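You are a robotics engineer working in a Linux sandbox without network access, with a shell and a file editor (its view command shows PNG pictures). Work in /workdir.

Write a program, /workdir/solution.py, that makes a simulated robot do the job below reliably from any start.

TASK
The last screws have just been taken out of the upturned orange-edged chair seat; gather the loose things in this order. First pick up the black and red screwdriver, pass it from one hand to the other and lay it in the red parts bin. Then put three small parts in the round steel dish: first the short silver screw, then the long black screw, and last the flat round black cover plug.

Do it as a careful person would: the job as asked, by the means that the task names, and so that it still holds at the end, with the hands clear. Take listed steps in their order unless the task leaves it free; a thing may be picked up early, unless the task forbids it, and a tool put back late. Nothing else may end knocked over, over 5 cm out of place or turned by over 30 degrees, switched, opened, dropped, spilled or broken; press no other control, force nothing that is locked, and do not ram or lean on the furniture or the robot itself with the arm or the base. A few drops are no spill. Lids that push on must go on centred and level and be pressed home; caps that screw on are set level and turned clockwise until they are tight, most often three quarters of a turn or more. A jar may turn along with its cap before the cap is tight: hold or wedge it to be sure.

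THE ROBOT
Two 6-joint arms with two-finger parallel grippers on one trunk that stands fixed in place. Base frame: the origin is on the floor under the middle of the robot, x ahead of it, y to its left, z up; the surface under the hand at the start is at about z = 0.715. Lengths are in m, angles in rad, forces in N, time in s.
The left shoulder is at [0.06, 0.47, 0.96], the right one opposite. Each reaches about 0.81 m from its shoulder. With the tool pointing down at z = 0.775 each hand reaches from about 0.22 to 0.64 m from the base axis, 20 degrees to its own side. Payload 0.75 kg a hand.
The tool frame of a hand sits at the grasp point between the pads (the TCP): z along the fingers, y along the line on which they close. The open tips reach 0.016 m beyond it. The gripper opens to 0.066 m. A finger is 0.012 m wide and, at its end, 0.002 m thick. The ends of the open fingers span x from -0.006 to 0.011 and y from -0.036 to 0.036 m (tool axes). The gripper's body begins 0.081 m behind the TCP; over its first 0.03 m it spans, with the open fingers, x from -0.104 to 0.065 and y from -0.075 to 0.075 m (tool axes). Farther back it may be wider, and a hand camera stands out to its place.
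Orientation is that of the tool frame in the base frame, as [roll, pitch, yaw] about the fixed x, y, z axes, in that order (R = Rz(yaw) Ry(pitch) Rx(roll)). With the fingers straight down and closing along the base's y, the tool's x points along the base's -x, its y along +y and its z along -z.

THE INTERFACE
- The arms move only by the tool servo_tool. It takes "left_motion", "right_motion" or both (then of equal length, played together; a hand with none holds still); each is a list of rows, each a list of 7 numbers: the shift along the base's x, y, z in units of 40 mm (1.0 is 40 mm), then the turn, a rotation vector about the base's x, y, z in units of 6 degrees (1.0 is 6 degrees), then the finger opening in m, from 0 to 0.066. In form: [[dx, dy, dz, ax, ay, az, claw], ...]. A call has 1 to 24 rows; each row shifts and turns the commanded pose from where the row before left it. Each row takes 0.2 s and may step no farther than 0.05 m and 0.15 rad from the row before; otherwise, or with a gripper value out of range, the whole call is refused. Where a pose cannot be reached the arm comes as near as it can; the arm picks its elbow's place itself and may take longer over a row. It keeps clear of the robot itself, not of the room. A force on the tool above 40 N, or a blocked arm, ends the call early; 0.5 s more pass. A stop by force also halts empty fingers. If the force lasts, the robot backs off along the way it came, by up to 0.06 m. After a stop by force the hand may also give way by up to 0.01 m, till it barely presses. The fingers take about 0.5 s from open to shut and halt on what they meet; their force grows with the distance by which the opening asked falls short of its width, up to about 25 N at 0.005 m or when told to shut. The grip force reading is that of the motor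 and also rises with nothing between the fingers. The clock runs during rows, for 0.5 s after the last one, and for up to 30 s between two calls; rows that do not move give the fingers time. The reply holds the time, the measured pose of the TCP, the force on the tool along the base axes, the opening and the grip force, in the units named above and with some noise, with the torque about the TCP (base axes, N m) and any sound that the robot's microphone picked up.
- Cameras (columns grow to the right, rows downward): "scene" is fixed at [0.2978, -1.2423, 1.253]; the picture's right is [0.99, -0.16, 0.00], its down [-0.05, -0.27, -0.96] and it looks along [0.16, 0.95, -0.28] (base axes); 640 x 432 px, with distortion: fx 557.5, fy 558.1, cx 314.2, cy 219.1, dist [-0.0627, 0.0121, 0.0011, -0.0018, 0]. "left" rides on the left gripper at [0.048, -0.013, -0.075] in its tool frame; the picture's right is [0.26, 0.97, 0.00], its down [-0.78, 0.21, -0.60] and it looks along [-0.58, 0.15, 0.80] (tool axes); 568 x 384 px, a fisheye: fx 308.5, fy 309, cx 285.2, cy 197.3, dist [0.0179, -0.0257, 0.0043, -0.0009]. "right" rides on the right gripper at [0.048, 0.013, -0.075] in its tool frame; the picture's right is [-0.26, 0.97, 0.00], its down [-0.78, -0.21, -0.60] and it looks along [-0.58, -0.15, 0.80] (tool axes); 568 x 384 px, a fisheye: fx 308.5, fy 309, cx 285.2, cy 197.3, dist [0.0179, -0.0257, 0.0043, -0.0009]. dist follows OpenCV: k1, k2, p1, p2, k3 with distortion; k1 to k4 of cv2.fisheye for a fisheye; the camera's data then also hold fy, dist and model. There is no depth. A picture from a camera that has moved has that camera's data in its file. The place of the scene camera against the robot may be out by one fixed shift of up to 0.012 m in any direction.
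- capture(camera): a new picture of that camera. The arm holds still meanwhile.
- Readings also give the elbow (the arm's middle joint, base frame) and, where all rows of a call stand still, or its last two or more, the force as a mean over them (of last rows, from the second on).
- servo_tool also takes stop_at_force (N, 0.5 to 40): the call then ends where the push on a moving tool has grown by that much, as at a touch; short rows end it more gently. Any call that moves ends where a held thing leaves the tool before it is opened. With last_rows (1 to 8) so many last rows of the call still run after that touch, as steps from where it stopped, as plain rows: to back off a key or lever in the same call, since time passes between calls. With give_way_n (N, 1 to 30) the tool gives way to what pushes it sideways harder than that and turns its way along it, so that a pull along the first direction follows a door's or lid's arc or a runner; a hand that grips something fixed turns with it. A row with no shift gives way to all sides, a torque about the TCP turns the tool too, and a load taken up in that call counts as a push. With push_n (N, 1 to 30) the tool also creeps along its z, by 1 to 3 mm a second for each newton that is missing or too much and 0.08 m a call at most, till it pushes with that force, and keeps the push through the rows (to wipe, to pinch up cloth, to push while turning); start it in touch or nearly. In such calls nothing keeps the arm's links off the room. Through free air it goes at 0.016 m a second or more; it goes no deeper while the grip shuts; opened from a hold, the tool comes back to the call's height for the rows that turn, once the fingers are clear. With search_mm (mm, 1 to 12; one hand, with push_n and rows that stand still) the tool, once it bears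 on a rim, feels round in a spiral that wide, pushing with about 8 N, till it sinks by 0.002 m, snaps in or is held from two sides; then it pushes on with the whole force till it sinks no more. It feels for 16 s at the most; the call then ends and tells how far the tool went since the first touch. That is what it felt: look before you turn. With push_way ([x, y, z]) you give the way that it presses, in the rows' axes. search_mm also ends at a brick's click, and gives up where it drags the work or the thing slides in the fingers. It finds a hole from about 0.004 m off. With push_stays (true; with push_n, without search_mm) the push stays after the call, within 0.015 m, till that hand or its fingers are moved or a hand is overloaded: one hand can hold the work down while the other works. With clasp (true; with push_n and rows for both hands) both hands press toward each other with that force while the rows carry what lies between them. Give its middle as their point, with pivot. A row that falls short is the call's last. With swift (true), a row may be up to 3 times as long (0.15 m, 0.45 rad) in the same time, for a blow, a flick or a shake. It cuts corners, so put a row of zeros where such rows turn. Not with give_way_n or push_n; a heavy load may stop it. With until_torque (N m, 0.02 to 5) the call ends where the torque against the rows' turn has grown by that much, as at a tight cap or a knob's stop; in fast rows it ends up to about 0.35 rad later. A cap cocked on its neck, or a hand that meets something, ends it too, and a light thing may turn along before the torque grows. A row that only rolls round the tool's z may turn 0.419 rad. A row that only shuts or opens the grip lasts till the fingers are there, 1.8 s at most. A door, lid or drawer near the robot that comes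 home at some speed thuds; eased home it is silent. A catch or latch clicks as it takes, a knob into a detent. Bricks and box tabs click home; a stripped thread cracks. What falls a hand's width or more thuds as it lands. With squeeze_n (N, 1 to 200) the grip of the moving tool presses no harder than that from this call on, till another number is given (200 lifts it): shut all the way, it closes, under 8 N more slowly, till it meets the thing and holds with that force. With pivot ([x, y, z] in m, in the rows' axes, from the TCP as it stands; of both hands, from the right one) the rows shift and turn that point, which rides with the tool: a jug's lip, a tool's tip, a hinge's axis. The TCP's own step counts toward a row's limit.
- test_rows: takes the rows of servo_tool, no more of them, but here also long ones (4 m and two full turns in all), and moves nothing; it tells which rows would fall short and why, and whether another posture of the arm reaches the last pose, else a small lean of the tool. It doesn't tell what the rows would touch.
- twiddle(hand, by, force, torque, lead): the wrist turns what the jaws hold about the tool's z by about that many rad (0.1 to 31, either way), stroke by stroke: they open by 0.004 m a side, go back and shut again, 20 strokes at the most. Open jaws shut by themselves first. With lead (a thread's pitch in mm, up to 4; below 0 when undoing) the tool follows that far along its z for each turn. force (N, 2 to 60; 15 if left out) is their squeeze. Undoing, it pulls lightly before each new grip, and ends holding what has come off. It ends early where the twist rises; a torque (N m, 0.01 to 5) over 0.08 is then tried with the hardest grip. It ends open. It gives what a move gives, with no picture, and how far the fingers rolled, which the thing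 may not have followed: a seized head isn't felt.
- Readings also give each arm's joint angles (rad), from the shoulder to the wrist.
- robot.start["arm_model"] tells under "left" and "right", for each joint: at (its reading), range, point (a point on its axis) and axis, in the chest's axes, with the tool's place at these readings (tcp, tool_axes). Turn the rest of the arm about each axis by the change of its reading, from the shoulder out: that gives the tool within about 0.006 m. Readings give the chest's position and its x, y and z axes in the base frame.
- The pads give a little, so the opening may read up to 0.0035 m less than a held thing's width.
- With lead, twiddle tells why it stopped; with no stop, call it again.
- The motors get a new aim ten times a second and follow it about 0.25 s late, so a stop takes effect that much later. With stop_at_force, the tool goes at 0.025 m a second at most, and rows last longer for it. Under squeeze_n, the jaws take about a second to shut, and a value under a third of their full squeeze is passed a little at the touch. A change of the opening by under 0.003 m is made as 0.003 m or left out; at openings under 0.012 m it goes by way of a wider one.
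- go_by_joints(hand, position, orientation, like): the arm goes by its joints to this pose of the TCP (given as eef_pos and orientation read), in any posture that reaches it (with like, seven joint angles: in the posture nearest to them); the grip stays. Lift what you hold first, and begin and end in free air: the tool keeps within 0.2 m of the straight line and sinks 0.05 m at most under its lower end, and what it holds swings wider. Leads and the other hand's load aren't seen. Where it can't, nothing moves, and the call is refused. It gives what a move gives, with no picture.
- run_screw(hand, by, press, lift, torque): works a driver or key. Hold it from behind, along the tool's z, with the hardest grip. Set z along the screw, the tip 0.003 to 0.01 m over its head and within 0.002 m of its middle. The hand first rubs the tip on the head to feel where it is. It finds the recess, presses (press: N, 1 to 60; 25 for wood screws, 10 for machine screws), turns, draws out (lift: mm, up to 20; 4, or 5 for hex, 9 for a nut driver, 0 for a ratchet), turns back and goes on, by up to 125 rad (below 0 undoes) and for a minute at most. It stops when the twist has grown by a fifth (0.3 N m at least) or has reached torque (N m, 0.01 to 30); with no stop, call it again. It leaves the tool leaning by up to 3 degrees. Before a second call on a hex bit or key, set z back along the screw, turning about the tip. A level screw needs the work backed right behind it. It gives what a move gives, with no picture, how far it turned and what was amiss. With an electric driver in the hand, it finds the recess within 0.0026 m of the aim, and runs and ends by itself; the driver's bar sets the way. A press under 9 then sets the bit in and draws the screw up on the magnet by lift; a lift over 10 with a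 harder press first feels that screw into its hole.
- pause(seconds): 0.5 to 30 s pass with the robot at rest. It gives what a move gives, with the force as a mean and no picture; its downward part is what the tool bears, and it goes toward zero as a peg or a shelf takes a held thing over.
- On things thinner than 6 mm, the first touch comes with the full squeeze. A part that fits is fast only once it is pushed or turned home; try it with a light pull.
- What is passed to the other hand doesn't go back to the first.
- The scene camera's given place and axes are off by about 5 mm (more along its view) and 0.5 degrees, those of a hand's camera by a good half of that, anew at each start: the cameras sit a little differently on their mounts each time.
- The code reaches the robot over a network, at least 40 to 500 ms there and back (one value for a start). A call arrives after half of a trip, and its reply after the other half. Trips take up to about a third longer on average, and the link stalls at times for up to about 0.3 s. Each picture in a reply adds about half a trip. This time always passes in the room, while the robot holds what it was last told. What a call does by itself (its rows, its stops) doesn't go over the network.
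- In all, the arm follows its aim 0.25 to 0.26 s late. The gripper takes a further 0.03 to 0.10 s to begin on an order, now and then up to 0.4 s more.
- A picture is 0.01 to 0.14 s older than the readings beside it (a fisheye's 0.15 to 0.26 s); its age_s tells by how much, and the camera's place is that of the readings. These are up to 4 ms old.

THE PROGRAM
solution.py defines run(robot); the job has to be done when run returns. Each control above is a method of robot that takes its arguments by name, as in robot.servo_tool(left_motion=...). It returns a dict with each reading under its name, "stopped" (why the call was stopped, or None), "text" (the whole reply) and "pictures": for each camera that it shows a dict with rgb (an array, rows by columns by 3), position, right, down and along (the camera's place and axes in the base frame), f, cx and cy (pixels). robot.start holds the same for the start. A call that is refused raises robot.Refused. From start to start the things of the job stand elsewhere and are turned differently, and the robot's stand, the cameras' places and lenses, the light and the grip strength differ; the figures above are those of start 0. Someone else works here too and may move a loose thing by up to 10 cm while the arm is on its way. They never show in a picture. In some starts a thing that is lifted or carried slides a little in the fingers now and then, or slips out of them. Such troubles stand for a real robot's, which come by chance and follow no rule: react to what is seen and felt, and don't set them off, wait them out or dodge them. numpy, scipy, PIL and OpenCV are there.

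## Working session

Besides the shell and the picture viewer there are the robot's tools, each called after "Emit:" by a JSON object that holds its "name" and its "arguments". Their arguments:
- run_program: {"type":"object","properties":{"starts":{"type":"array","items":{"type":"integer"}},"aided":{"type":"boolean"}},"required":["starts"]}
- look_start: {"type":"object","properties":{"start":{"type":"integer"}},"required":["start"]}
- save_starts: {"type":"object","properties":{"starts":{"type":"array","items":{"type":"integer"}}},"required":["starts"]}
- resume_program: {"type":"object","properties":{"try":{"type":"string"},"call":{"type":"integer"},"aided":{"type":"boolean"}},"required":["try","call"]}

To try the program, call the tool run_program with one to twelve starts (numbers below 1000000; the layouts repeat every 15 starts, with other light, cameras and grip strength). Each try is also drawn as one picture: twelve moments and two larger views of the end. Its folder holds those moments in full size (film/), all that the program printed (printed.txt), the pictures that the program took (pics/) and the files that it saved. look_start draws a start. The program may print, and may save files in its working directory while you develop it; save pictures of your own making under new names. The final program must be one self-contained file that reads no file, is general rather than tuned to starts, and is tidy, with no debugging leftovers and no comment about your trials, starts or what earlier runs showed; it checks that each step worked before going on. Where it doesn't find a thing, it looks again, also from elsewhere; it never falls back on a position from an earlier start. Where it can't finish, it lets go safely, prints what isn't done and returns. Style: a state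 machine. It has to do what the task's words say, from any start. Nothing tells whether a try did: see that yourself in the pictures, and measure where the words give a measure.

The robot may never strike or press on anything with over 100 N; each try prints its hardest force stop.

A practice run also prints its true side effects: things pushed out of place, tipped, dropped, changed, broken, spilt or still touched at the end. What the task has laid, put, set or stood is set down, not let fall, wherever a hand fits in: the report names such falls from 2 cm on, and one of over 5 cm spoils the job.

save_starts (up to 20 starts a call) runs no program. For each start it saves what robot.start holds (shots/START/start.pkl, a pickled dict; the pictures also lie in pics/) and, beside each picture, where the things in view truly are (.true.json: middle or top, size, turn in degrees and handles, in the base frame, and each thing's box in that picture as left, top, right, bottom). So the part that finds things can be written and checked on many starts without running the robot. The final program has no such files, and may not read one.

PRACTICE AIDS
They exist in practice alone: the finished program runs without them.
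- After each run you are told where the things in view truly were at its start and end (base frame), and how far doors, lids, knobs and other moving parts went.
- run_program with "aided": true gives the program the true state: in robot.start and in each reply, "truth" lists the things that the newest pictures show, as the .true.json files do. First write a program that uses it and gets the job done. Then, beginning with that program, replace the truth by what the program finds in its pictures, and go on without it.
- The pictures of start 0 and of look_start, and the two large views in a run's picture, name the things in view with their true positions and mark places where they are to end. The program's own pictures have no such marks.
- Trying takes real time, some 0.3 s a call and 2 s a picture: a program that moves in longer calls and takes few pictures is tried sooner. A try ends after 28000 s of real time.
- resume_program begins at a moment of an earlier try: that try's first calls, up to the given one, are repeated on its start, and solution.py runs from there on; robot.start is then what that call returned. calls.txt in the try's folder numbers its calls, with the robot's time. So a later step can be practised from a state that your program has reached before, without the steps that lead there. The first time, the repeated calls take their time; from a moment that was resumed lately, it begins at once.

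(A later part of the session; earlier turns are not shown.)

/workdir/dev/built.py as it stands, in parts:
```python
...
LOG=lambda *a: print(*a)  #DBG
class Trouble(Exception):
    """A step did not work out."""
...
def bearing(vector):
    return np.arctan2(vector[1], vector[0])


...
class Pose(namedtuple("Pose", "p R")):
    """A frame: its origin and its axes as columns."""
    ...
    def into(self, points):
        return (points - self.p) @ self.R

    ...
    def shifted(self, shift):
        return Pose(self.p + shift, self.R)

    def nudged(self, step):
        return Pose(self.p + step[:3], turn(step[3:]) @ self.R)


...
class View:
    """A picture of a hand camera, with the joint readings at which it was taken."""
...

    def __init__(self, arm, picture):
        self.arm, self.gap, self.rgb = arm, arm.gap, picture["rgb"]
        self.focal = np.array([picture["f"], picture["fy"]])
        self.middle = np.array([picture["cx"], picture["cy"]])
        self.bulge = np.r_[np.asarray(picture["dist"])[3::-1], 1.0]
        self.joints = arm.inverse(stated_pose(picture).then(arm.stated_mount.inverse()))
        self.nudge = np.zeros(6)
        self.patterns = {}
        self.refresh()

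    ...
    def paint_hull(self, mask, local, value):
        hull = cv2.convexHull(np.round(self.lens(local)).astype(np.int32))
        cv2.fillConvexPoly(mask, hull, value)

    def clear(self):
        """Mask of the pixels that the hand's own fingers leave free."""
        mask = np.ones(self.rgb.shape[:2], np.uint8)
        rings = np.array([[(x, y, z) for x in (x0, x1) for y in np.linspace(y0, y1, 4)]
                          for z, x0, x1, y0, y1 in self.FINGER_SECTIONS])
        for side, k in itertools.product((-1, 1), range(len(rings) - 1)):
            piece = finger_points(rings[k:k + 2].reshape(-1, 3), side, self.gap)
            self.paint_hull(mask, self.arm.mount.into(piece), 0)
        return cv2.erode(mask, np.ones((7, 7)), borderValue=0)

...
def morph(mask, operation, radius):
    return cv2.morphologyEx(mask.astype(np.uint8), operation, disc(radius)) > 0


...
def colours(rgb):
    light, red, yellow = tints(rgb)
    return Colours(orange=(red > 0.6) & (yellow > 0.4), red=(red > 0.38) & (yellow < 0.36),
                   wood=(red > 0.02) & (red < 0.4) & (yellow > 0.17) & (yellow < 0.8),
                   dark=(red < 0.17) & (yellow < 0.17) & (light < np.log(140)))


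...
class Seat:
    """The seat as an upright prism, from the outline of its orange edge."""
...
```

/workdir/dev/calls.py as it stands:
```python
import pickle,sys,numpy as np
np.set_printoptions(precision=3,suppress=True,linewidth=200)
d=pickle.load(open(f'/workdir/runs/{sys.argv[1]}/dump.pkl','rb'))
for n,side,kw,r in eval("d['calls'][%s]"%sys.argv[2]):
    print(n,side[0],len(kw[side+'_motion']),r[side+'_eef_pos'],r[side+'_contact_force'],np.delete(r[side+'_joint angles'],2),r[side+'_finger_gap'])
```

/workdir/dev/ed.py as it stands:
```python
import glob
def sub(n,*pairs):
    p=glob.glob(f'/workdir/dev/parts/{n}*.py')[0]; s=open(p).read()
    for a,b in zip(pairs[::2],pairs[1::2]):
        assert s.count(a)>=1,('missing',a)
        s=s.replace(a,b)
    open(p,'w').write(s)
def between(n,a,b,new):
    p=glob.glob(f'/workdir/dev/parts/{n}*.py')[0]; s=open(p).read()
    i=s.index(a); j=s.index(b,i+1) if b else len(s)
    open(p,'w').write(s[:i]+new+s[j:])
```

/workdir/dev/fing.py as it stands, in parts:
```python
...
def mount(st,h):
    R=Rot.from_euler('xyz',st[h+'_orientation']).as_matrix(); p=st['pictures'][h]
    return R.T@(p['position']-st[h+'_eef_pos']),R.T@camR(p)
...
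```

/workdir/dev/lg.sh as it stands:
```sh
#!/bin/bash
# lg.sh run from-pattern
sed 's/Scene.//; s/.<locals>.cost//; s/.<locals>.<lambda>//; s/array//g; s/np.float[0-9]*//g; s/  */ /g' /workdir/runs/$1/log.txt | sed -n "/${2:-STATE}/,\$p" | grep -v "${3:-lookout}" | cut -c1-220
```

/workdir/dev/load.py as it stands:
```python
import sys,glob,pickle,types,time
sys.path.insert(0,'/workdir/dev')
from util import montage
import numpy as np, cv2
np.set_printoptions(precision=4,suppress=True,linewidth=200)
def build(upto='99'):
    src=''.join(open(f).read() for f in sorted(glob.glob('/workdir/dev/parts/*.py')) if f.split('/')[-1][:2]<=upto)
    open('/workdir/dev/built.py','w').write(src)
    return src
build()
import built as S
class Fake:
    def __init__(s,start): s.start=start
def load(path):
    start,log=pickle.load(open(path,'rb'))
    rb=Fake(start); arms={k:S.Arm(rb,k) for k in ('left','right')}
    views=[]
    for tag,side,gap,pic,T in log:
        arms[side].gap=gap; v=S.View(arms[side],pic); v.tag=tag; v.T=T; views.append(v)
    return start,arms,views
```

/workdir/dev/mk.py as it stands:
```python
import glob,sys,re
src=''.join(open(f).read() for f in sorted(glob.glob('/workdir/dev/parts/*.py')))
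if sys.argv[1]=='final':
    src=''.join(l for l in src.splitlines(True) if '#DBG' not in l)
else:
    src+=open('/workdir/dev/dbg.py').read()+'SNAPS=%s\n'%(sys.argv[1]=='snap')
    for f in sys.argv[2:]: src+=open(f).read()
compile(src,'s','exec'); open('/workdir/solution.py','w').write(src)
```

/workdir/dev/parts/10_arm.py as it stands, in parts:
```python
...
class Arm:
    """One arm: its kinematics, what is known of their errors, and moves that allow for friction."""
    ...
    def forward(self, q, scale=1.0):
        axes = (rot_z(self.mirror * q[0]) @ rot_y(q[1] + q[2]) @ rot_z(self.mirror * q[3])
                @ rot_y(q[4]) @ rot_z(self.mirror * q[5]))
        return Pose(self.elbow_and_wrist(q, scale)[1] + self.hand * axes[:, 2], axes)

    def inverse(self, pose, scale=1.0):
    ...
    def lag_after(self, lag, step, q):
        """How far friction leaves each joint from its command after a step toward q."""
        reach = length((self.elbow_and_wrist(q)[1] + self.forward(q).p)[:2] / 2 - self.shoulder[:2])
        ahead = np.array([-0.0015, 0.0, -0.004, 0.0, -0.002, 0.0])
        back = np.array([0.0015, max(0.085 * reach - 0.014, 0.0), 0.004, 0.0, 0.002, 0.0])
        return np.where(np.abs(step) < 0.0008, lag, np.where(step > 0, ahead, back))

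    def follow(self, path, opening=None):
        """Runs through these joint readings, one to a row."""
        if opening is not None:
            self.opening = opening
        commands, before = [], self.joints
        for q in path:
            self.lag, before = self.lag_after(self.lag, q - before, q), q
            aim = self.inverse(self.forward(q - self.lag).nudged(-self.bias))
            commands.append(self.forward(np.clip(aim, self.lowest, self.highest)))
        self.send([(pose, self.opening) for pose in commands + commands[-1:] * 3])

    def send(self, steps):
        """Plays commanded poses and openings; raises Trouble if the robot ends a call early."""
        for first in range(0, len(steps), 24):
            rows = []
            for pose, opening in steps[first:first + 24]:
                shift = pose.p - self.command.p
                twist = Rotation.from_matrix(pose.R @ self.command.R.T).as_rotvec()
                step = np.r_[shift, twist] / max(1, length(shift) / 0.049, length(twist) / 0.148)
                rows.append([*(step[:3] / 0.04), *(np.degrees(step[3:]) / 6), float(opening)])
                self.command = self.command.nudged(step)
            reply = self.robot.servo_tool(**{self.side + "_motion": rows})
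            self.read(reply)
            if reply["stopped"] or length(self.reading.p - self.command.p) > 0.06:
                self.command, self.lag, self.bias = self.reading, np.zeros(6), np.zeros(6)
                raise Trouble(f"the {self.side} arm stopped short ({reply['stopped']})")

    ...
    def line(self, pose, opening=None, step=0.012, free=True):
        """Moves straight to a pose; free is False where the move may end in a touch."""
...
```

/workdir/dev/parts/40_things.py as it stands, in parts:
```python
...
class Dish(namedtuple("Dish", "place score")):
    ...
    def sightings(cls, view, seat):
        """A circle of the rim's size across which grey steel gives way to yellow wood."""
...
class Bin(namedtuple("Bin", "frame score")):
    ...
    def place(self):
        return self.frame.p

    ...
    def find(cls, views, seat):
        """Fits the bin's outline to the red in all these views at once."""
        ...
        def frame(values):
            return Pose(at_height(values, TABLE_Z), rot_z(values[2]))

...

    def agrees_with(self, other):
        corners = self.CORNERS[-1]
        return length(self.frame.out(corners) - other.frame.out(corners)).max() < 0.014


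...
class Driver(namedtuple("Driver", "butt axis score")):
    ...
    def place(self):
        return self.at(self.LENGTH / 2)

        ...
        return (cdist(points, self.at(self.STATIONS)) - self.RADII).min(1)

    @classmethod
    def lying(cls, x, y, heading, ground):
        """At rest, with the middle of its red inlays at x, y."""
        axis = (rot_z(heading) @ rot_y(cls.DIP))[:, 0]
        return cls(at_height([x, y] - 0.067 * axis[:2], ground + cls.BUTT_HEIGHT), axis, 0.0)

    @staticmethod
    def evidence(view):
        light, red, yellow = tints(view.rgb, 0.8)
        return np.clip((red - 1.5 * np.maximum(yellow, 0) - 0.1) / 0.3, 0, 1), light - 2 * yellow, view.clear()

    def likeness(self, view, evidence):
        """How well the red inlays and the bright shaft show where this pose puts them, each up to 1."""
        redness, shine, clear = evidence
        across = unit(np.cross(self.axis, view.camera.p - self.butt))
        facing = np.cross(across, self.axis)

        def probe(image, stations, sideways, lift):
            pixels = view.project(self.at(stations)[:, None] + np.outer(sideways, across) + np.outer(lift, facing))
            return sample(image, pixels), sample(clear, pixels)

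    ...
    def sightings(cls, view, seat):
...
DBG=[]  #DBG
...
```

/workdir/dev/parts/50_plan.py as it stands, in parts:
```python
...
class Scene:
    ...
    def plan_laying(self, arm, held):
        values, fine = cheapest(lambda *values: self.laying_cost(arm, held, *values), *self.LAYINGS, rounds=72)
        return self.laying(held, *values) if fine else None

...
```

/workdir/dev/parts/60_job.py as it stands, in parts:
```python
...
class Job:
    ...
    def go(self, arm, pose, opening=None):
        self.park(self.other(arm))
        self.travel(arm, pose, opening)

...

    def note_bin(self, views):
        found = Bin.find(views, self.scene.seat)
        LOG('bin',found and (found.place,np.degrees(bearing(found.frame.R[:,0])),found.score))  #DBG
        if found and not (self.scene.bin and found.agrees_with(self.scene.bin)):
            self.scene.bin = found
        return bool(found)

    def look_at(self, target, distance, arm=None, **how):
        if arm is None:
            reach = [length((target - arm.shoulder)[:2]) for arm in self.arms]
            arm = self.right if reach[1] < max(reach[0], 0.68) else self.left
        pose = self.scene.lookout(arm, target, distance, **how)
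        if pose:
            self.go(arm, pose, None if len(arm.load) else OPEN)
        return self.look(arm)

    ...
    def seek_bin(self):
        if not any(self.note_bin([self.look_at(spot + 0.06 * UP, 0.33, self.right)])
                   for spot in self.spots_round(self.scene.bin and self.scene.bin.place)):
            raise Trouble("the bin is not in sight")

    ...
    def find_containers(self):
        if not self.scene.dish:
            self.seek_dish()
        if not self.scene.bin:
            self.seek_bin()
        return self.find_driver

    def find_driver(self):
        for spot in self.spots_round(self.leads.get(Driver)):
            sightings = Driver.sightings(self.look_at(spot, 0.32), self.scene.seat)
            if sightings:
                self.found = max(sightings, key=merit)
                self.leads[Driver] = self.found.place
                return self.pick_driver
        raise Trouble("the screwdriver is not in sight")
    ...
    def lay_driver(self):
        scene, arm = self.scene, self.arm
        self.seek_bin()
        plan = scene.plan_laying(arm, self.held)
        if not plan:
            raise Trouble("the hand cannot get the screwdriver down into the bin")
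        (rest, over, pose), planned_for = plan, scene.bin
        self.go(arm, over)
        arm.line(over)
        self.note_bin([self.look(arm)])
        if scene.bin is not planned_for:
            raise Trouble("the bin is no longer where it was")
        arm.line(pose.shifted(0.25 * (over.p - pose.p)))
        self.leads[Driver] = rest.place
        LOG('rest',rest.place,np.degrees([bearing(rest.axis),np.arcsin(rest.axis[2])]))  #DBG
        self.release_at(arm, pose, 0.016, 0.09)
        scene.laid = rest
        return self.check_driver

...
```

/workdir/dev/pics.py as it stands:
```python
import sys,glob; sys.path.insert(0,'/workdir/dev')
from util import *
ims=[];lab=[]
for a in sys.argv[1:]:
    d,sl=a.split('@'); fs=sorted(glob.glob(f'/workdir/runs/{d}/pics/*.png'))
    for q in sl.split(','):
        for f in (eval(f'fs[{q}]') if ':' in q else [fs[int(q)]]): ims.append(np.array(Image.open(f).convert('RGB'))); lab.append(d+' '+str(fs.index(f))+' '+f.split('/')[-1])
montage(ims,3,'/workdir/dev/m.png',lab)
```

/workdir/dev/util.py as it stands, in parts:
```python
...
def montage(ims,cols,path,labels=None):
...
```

View /workdir/dev/m.png

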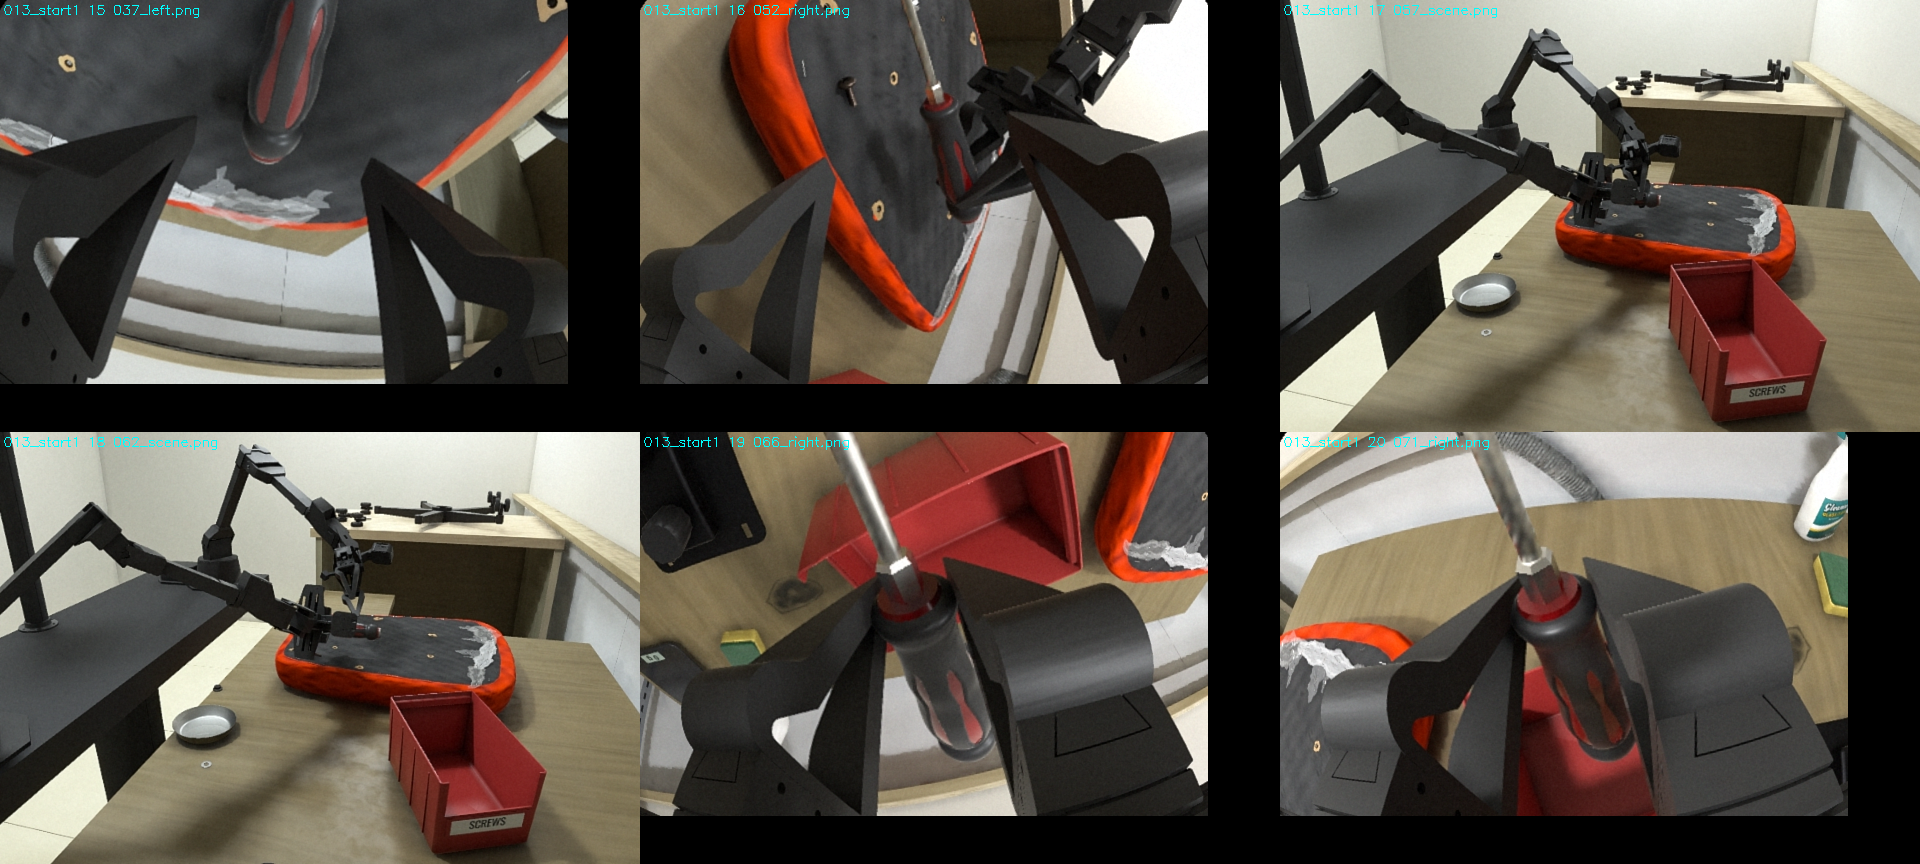

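```bash
cd /workdir/dev && cat > forces.py <<'EOF'
import pickle,sys,glob,numpy as np
np.set_printoptions(precision=0,suppress=True,linewidth=200)
edges=[0.4,0.55,0.65,0.75,0.85,1.0,1.2,1.5,2.5]; print(edges)
for f in sorted(sum((glob.glob(f'/workdir/runs/{a}*/dump.pkl') for a in sys.argv[1:]),[])):
    d=pickle.load(open(f,'rb')); o=[]
    for sd in ('left','right'):
        A=np.array([(r[side+'_joint angles'][3],np.linalg.norm(r[side+'_contact_force'])) for n,side,kw,r in d['calls'] if side==sd])
        o.append(np.array([A[(A[:,0]>a)&(A[:,0]<=b),1].max(initial=0) for a,b in zip(edges,edges[1:])]))
    print(f.split('/')[3],*o)
EOF
python forces.py 0; python - <<'EOF'
import pickle
d=pickle.load(open('/workdir/runs/013_start9/dump.pkl','rb'))
print(d['calls'][-1][3]['text'][-900:]); import numpy as np; print(np.round(d['calls'][-1][2]['left_motion'][:4],2))
EOF
```

```text
[0.4, 0.55, 0.65, 0.75, 0.85, 1.0, 1.2, 1.5, 2.5]
007_start0 [ 0.  0.  0. 29. 18. 23. 26. 21.] [ 0.  0. 32.  0. 29.  0.  0. 19.]
007_start13 [ 0.  0.  0. 31. 30. 25. 25. 19.] [ 0.  0. 28.  8. 23. 26. 19. 17.]
008_start0 [ 0.  0.  0. 30. 25. 23. 27. 20.] [ 0.  0. 17.  5. 31.  0. 22. 19.]
008_start13 [ 0.  0.  0. 32. 29. 24.  0. 21.] [ 0.  0. 25. 17. 24. 25. 19. 17.]
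013_start1 [ 0.  0. 22. 31. 28. 23. 24. 20.] [ 0. 28. 26. 16.  3. 25. 18. 18.]
013_start9 [21. 36. 32. 31. 29. 26.  0. 17.] [ 0.  0. 29.  8. 26. 26.  0. 16.]
t_contact_force: [-25.4, 24.0, 0.6]
left_ft_torque: [-0.18, -0.19, -0.13]
left_finger_gap: 0.0241
left_gripper_force: 32.4
left_joint angles: [0.757, 1.127, 0.0, 0.609, -0.504, 1.044, 1.103]
left_elbow: [0.2761, 0.266, 1.0349]
right_eef_pos: [0.3424, -0.4716, 1.003]
right_orientation: [3.112, 0.03, 3.11]
right_contact_force: [2.3, 0.5, 2.5]
right_ft_torque: [0.09, 0.32, -0.03]
right_finger_gap: 0.0659
right_gripper_force: 0.0
right_joint angles: [-0.026, -0.251, 0.0, 2.033, 0.031, 1.33, -0.003]
right_elbow: [0.0429, -0.47, 1.265]
left joints allow a turn about the tool's z of: [4.014, -1.92]
chest position: [0.0001, 0.0001, 0.9601]
chest axes: [[1.0, 0.0, 0.0], [0.0, 1.0, 0.0], [0.0, 0.0, 1.0]]
stops so far: 1, the hardest at 40 N
stopped in row 3 (left hand): the force on the tool passed its limit at 40 N (the readings are from after the stop); the commanded pose is now the measured one
[[-0.23  0.1  -0.01 -0.06  0.02  0.44  0.  ]
 [-0.28  0.12 -0.05  0.03  0.07  0.4   0.  ]
 [-0.28  0.12 -0.05  0.03  0.07  0.4   0.  ]
 [-0.29  0.14 -0.05  0.06  0.09  0.42  0.  ]]
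```

```bash
cd /workdir/dev && python - <<'EOF'
from ed import *
between('10','    def follow(','    def send(','''    def follow(self, path, opening=None):
        """Runs through these joint readings, slowly where the elbow is so straight that friction reads as a push."""
        if opening is not None:
            self.opening = opening
        commands, before = [], self.joints
        for goal in path:
            count = int(abs(goal[2] - before[2]) / max(0.2 * (min(goal[2], before[2]) - 0.5), 0.018)) + 1
            for q in np.linspace(before, goal, count + 1)[1:]:
                self.lag, before = self.lag_after(self.lag, q - before, q), q
                aim = self.inverse(self.forward(q - self.lag).nudged(-self.bias))
                commands.append(self.forward(np.clip(aim, self.lowest, self.highest)))
        self.send([(pose, self.opening) for pose in commands + commands[-1:] * 3])

''')
sub('20','''        self.arm, self.gap, self.rgb = arm, arm.gap, picture["rgb"]''','''        self.arm, self.gap, self.load, self.rgb = arm, arm.gap, arm.load, picture["rgb"]''',
'''that the hand's own fingers leave free''','''that the hand's own fingers and their load leave free''',
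'''        return cv2.erode(mask, np.ones((7, 7)), borderValue=0)''','''        corners = 0.8 * np.array(list(itertools.product((-1, 1), repeat=3)))
        for k in range(len(self.load)):
            piece = np.vstack([ball[:3] + ball[3] * corners for ball in self.load[k:k + 2]])
            self.paint_hull(mask, self.arm.mount.into(piece), 0)
        return cv2.erode(mask, np.ones((7, 7)), borderValue=0)''','''    def __init__(self, arm, picture):''','''    load=()  #DBG
    def __init__(self, arm, picture):''')
between('40','    def agrees_with(','\n\n# ---','''    @staticmethod
    def has_moved(before, after):
        """Whether red and wood have changed places between two pictures of the fixed camera."""
        before, after = colours(before), colours(after)
        LOG('bin change',morph(before.red & after.wood | before.wood & after.red, cv2.MORPH_OPEN, 1).sum())  #DBG
        return morph(before.red & after.wood | before.wood & after.red, cv2.MORPH_OPEN, 1).sum() > 250
''')
between('60','    def note_bin','    def look_at','''    def note_bin(self, views):
        found = Bin.find(views, self.scene.seat)
        LOG('bin',found and (found.place,np.degrees(bearing(found.frame.R[:,0])),found.score))  #DBG
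        self.scene.bin = found or self.scene.bin
        return bool(found)

    def overview(self):
        return self.robot.capture(camera="scene")["pictures"]["scene"]["rgb"]

''')
between('60','        self.seek_bin()\n        plan','        arm.line(pose.shifted(0.25','''        self.seek_bin()
        before, plan = self.overview(), scene.plan_laying(arm, self.held)
        if not plan:
            raise Trouble("the hand cannot get the screwdriver down into the bin")
        rest, over, pose = plan
        self.go(arm, over)
        arm.line(over)
        if Bin.has_moved(before, self.overview()):
            raise Trouble("the bin is no longer where it was")
''')
EOF
cat > t14.py <<'EOF'
from load import *
ims=[]
for s in range(20):
    im=pickle.load(open(f'/workdir/shots/{s}/start.pkl','rb'))['pictures']['scene']['rgb'].copy(); k=S.colours(im)
    im[k.wood]=im[k.wood]*0.6+np.array([0,90,0]); im[k.red]=(0,0,255); ims.append(cv2.resize(im,None,fx=0.55,fy=0.55,interpolation=cv2.INTER_AREA))
montage(ims,5,'m.png',[str(s) for s in range(20)])
EOF
python t14.py; python mk.py snap
```

```text
(no output)
```

View /workdir/dev/m.png

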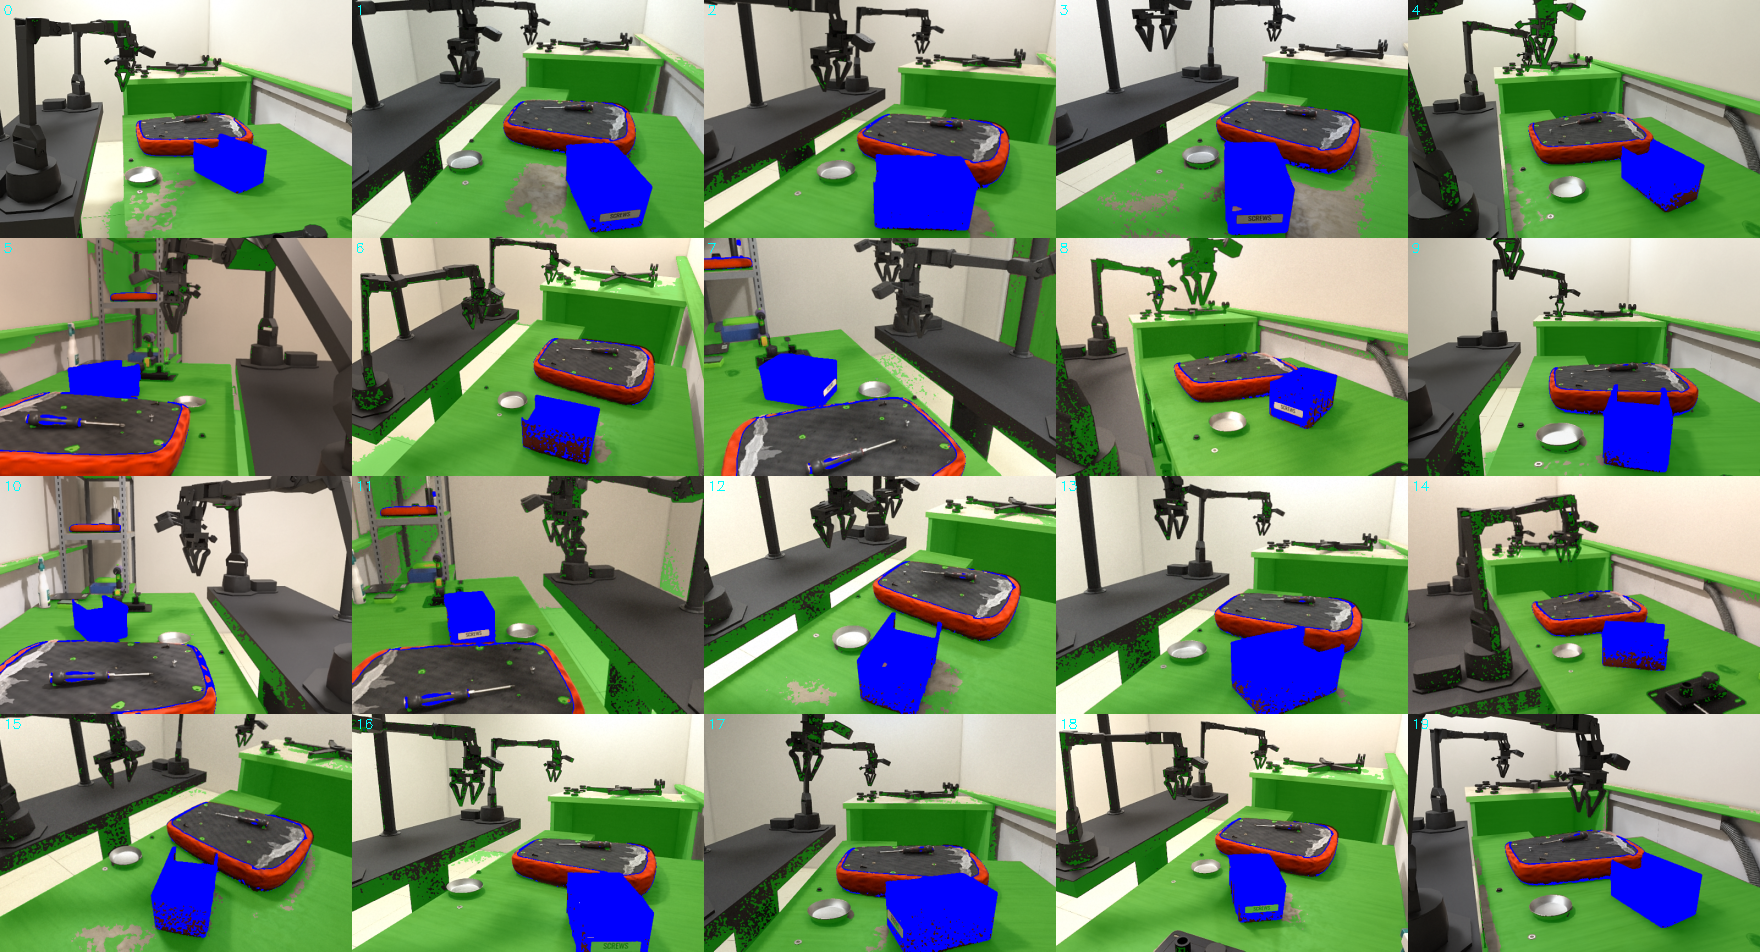

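```bash
cd /workdir/dev && sed -i 's/MORPH_OPEN, 1).sum() > 250/MORPH_OPEN, 1).sum() > 400/' parts/40_things.py && python mk.py snap
```

```text
(no output)
```

Emit:
{"name": "run_program", "arguments": {"starts": [9,1], "aided": true}}

```text
start 9: the program ran to its end; ended at 89 s after 35 calls; force stops 1, the hardest at 40 N; side effects: screwdriver is still touched; picture: runs/014_start9/film.png
truly, at the start (base frame, m): cross-head screwdriver middle [0.616, 0.071, 0.808], turned -172.0 degrees; parts bin middle [0.603, -0.369, 0.777], turned 163.0 degrees; short screw middle [0.45, 0.003, 0.802], turned -90.0 degrees; parts dish middle [0.4, -0.338, 0.727], turned -59.0 degrees; long screw middle [0.469, -0.117, 0.8], turned -90.0 degrees; cover plug middle [0.284, -0.248, 0.719], turned 73.0 degrees; front left wheel pair middle [0.4, 0.918, 0.964], turned to 0.0 degrees (shut 0.0, open 360.0); castor middle [0.423, 0.934, 0.965], turned -70.0 degrees; front right castor hole middle [0.637, 0.903, 0.981], turned to 0.0 degrees (shut 0.0, open 360.0)
truly, at the end (base frame, m): cross-head screwdriver middle [0.614, 0.072, 0.815], turned -172.0 degrees; parts bin middle [0.603, -0.369, 0.777], turned 163.0 degrees; short screw middle [0.45, 0.003, 0.802], turned -90.0 degrees; parts dish middle [0.4, -0.338, 0.727], turned -59.0 degrees; long screw middle [0.469, -0.117, 0.8], turned -90.0 degrees; cover plug middle [0.284, -0.248, 0.719], turned 73.0 degrees; chair seat middle [0.634, 0.013, 0.763], turned -90.0 degrees; front left plate hole middle [0.498, 0.081, 0.787], slid to -0.0 (shut 0.0, open 0.0); back left armrest hole middle [0.572, 0.175, 0.787], slid to -0.0 (shut 0.0, open 0.0); washer middle [0.35, -0.447,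 0.716], turned -90.0 degrees; seat plate middle [0.645, -0.635, 0.746], turned -90.0 degrees
truly, parts that move: front left wheel pair turns from 0 (shut) to 360 (open) degrees: 0 at the start, 0 to 0 on the way, 0 at the end; front right castor hole turns from 0 (shut) to 360 (open) degrees: 0 at the start, 0 to 0 on the way, 0 at the end; front left plate hole slides from 0 (shut) to 0 (open) mm: -0 at the start, -0 to -0 on the way, -0 at the end; front left armrest hole slides from 0 (shut) to 0 (open) mm: -0 at the start, -0 to -0 on the way, -0 at the end; front right plate hole slides from 0 (shut) to 0 (open) mm: -0 at the start, -0 to -0 on the way, -0 at the end; front right armrest hole slides from 0 (shut) to 0 (open) mm: -0 at the start, -0 to -0 on the way, -0 at the end; tilt tension knob turns from 0 (shut) to 720 (open) degrees: 0 at the start, 0 to 0 on the way, 0 at the end; back left armrest hole slides from 0 (shut) to 0 (open) mm: -0 at the start, -0 to -0 on the way, -0 at the end
draw_driver: the left arm stopped short (stopped in row 4 (left hand): the force on the tool passed its limit at 40 N (the readings are from after the stop); the commanded pose is now the measured one)

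start 1: the program ran to its end; ended at 401 s after 143 calls; force stops 0; side effects: none; picture: runs/014_start1/film.png
truly, at the start (base frame, m): cross-head screwdriver middle [0.616, 0.259, 0.808], turned -172.0 degrees; parts bin middle [0.767, -0.244, 0.777], turned 22.0 degrees; short screw middle [0.45, 0.191, 0.802], turned -90.0 degrees; parts dish middle [0.299, -0.155, 0.727], turned 31.0 degrees; long screw middle [0.469, 0.071, 0.8], turned -90.0 degrees; cover plug middle [0.25, 0.011, 0.719], turned 92.0 degrees; front left wheel pair middle [0.4, 1.018, 0.964], turned to 0.0 degrees (shut 0.0, open 360.0); castor middle [0.423, 1.034, 0.965], turned -70.0 degrees; washer middle [0.35, -0.259, 0.716], turned -90.0 degrees; front right castor hole middle [0.637, 1.003, 0.981], turned to 0.0 degrees (shut 0.0, open 360.0); castor middle [0.343, 1.125, 0.965], turned -120.0 degrees; front right wheel pair middle [0.316, 1.132, 0.964], turned to 0.0 degrees (shut 0.0, open 360.0)
truly, at the end (base frame, m): cross-head screwdriver middle [0.807, -0.189, 0.825], turned 26.0 degrees; parts bin middle [0.768, -0.244, 0.778], turned 22.0 degrees; short screw middle [0.323, -0.061, 0.72], turned -153.0 degrees; parts dish middle [0.299, -0.155, 0.727], turned 31.0 degrees; long screw middle [0.469, 0.071, 0.8], turned -90.0 degrees; cover plug middle [0.25, 0.011, 0.719], turned 92.0 degrees; back left armrest hole middle [0.572, 0.363, 0.787], slid to -0.0 (shut 0.0, open 0.0); chair seat middle [0.634, 0.201, 0.763], turned -90.0 degrees; washer middle [0.35, -0.259, 0.716], turned -90.0 degrees; seat plate middle [0.645, -0.535, 0.746], turned -90.0 degrees; back right armrest hole middle [0.572, 0.039, 0.787], slid to -0.0 (shut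 0.0, open 0.0); tilt tension knob middle [0.697, -0.535, 0.764], turned to 0.0 degrees (shut 0.0, open 720.0); height lever middle [0.6, -0.716, 0.746], turned to -0.0 degrees (shut 0.0, open 6.0)
truly, parts that move: front left wheel pair turns from 0 (shut) to 360 (open) degrees: 0 at the start, 0 to 0 on the way, 0 at the end; front right castor hole turns from 0 (shut) to 360 (open) degrees: 0 at the start, 0 to 0 on the way, 0 at the end; front right wheel pair turns from 0 (shut) to 360 (open) degrees: 0 at the start, 0 to 0 on the way, 0 at the end; tilt tension knob turns from 0 (shut) to 720 (open) degrees: 0 at the start, 0 to 0 on the way, 0 at the end; front right plate hole slides from 0 (shut) to 0 (open) mm: -0 at the start, -0 to -0 on the way, -0 at the end; front left armrest hole slides from 0 (shut) to 0 (open) mm: -0 at the start, -0 to -0 on the way, -0 at the end; front right armrest hole slides from 0 (shut) to 0 (open) mm: -0 at the start, -0 to -0 on the way, -0 at the end; front left plate hole slides from 0 (shut) to 0 (open) mm: -0 at the start, -0 to -0 on the way, -0 at the end
find_part: the short silver screw is not in sight
```

```bash
cd /workdir/dev && python calls.py 014_start9 -4: ; ./lg.sh 014_start1 'bin change' | head -48; python pics.py 014_start1@22:24,25:28,30:32
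```

```text
32 l 6 [0.6076, 0.0713, 0.8128] [-25.4, 25.3, 2.4] [ 0.749  1.162  0.562 -0.489  1.037  1.04 ] 0.0601
33 l 14 [0.608, 0.0717, 0.8125] [12.5, -13.7, 5.6] [ 0.749  1.164  0.562 -0.489  1.037  1.038] 0.0241
34 l 5 [0.6082, 0.0723, 0.8181] [-6.5, 6.8, -7.8] [ 0.749  1.161  0.548 -0.487  1.056  1.031] 0.0241
35 l 21 [0.606, 0.0724, 0.8191] [-27.0, 25.1, 1.2] [ 0.75   1.15   0.564 -0.489  1.056  1.045] 0.0241
[57 186] bin change 0
[58 189] rest [ 0.8029 -0.2014 0.8176] [16.8128 55.3294]
[59 192] release err [1.0173 0.9674 3.1745]
[60 192] SNAP pre-release tcp [ 0.7727 -0.2109 0.8395] gap 0.0223 true [([0.777, -0.207, 0.835], 20.0, 99, [0.716, 0.955])] believed (([ 0.7749, -0.2092, 0.835 ]), 17, 75)
[62 198] STATE check_driver
[66 205] SNAP laid tcp [ 0.6661 -0.3005 0.9512] gap 0.066 true [([0.807, -0.189, 0.825], 26.0, 106, [0.713, 0.937])] believed (([ 0.6703, -0.2994, 0.9482]), -176, -11)
[66 205] STATE find_part
[69 215] sight [(([0.446 , 0.1868, 0.797 ]), ([0., 0., 1.]), (0.95))]
[71 218] sight [(([0.4463, 0.1889, 0.809 ]), ([-0., -0., -1.]), (0.94))]
[71 218] STATE pick_part
[71 218] cheapest pinch 50.3 [0. 0.72] 728
[71 218] cheapest pinch 0.0 [-0.011 0.002] 224
[73 222] shift [-0.2594 -0.3156 0. ] 1
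[74 225] approach 0.03 [2.1 0.2 6.2]
[75 227] approach 0.01 [-0.7 -0.2 0.2]
[76 229] approach 0.0 [-0.3 -0.8 0.5]
[77 229] SNAP pre-pinch tcp [0.4482 0.186 0.8162] gap 0.0381 true [([0.45, 0.191, 0.802], -90.0, 0, [0.795, 0.81])] believed (([0.4505, 0.1842, 0.8119]), 143, 9)
[78 232] gap left 0.0124
[80 234] SNAP lifted tcp [0.4477 0.1873 0.8636] gap 0.0124 true [([0.449, 0.192, 0.851], -89.0, 4, [0.843, 0.859])] believed 
[80 234] STATE bring_nearer
[80 234] cheapest relay_pose 0.01 [ 0.316 -0.011 -0.105 0.077] 1008
[84 244] release err [ 0.4315 -2.1683 1.1804]
[85 244] SNAP pre-release tcp [ 0.3167 -0.0153 0.7384] gap 0.0124 true [([0.322, -0.011, 0.725], -121.0, 6, [0.716, 0.733])] believed 
[87 249] STATE find_part
[92 262] sight [(([ 0.3183, -0.0655, 0.717 ]), ([0., 0., 1.]), (0.75))]
[94 264] sight [(([ 0.3199, -0.071 , 0.7212]), ([-0.17, 0.94, -0.29]), (0.79))]
[96 268] sight []
[98 272] sight []
[101 281] sight []
[104 289] sight []
[107 298] sight []
[109 301] sight []
[112 312] sight []
[115 323] sight []
[118 331] sight []
[120 335] sight []
[123 341] sight []
[125 347] sight []
[127 352] sight []
[130 361] sight []
[132 364] sight []
[135 376] sight []
[137 379] sight []
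[140 390] sight []
[143 401] sight []
[143 401] STATE recover
[143 401] END cpu 101 [([ -10. , 1.7, -0.4, 56.3, 13.4, -107. , 0.3, 2.9, 1. , 2.9, 2.8, -0.9, -1.5]), ([-12.1, 0.4, 1.9, 12.8, 36.4, -36.8, -0.3, -2.9, 0.8, 1.4, -0.3, -0.1, 2.4])]
```

View /workdir/dev/m.png

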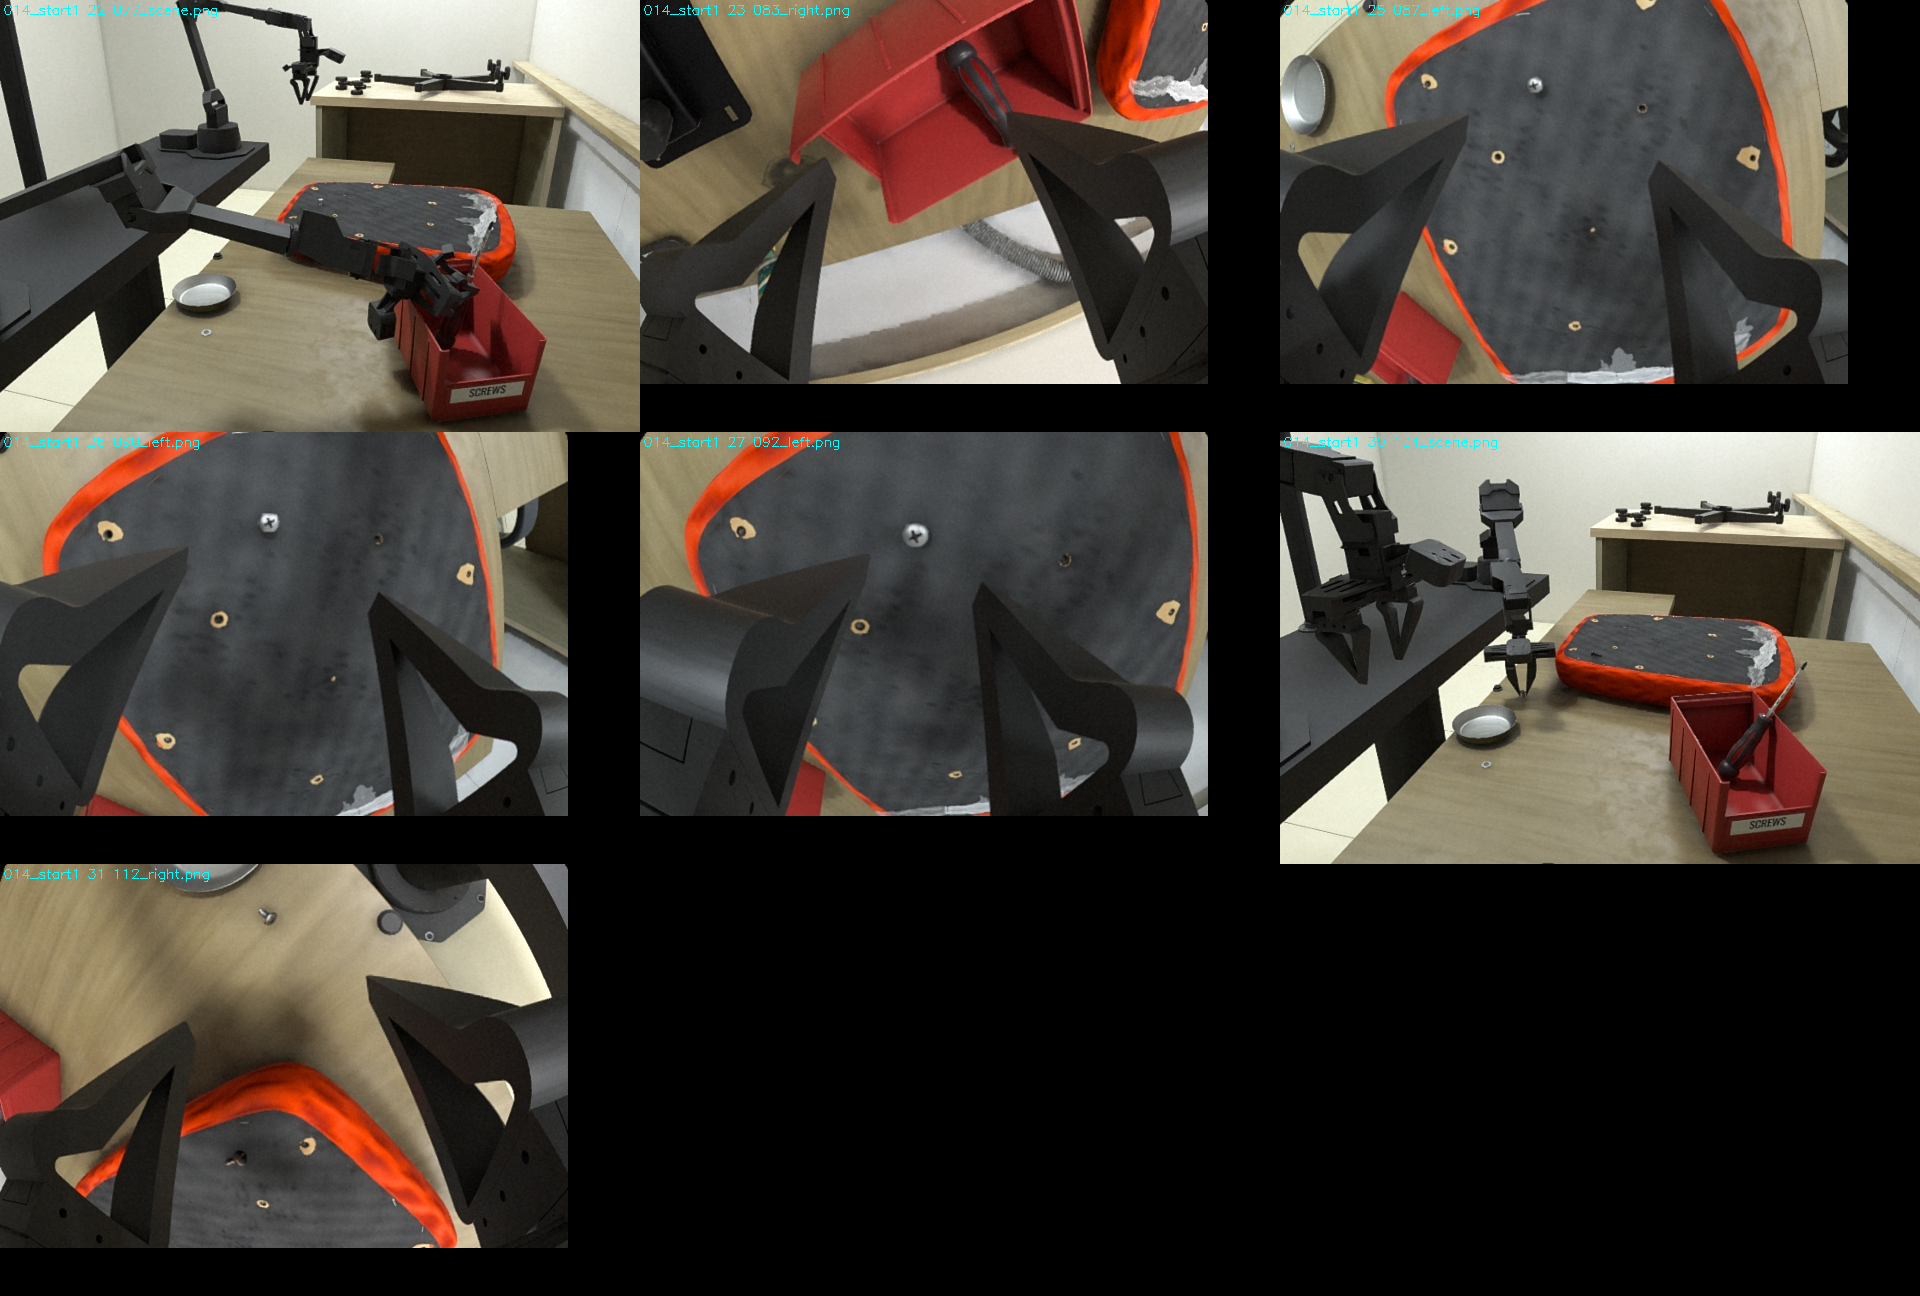

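```bash
cd /workdir/dev && python - <<'EOF'
import pickle,glob,numpy as np
for f in sorted(glob.glob('/workdir/runs/01[34]*/dump.pkl')):
    d=pickle.load(open(f,'rb'))
    print(f[-24:],[(n,side[0],r[side+'_joint angles'][3],round(np.linalg.norm(r[side+'_contact_force']))) for n,side,kw,r in d['calls'] if r[side+'_joint angles'][3]<0.7])
EOF
cat >> load.py <<'EOF'
def run_views(run):
    d=pickle.load(open(f'/workdir/runs/{run}/dump.pkl','rb')); rb=Fake(d['start']); arms={k:S.Arm(rb,k) for k in ('left','right')}
    for k,(e,m) in d['arms'].items(): arms[k].error=e; arms[k].mount=S.Pose(*m)
    views=[]
    for side,dd in d['views']:
        v=S.View.__new__(S.View); v.__dict__.update(dd); v.camera=S.Pose(*dd['camera']); v.arm=arms[side]; v.patterns={}; views.append(v)
    return arms,views,S.Seat(views[:11])
EOF
cat > t15.py <<'EOF'
from load import *
# t15.py PART run@slice ...
part=getattr(S,sys.argv[1]); ims=[];lab=[]
for a in sys.argv[2:]:
    run,sl=a.split('@'); arms,views,seat=run_views(run)
    for v in eval(f'views[{sl}]'):
        S.DBG.clear(); part.sightings(v,seat)
        for s,w,e,mean in S.DBG:
            if s.score<0.55: continue
            ims.append(cv2.resize(np.hstack([w,np.dstack([e*255]*3).astype(np.uint8)]),None,fx=2,fy=2)); lab.append('%s %d s%.2f p%d'%(run[-7:],views.index(v),s.score,s.scores.argmax())+'\n'+str(s.place.round(3))+'\n'+str(mean.round(2)))
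montage(ims,5,'m.png',lab)
EOF
python t15.py SHORT_SCREW 014_start1@19:30
```

```text
runs/013_start1/dump.pkl [(50, 'r', 0.67, 8), (52, 'r', 0.567, 28), (53, 'r', 0.557, 9), (54, 'r', 0.599, 26)]
runs/013_start9/dump.pkl [(31, 'l', 0.599, 36), (32, 'l', 0.555, 28), (33, 'l', 0.553, 27), (34, 'l', 0.52, 21), (35, 'l', 0.609, 35)]
runs/014_start1/dump.pkl [(50, 'r', 0.658, 8), (51, 'r', 0.658, 7), (54, 'r', 0.653, 29), (55, 'r', 0.618, 7), (56, 'r', 0.611, 13), (90, 'r', 0.677, 29), (91, 'r', 0.677, 28), (93, 'r', 0.696, 34), (108, 'l', 0.689, 28), (124, 'l', 0.686, 26), (131, 'r', 0.691, 24), (136, 'l', 0.686, 10)]
runs/014_start9/dump.pkl [(31, 'l', 0.604, 35), (32, 'l', 0.562, 36), (33, 'l', 0.562, 19), (34, 'l', 0.548, 12), (35, 'l', 0.564, 37)]
```

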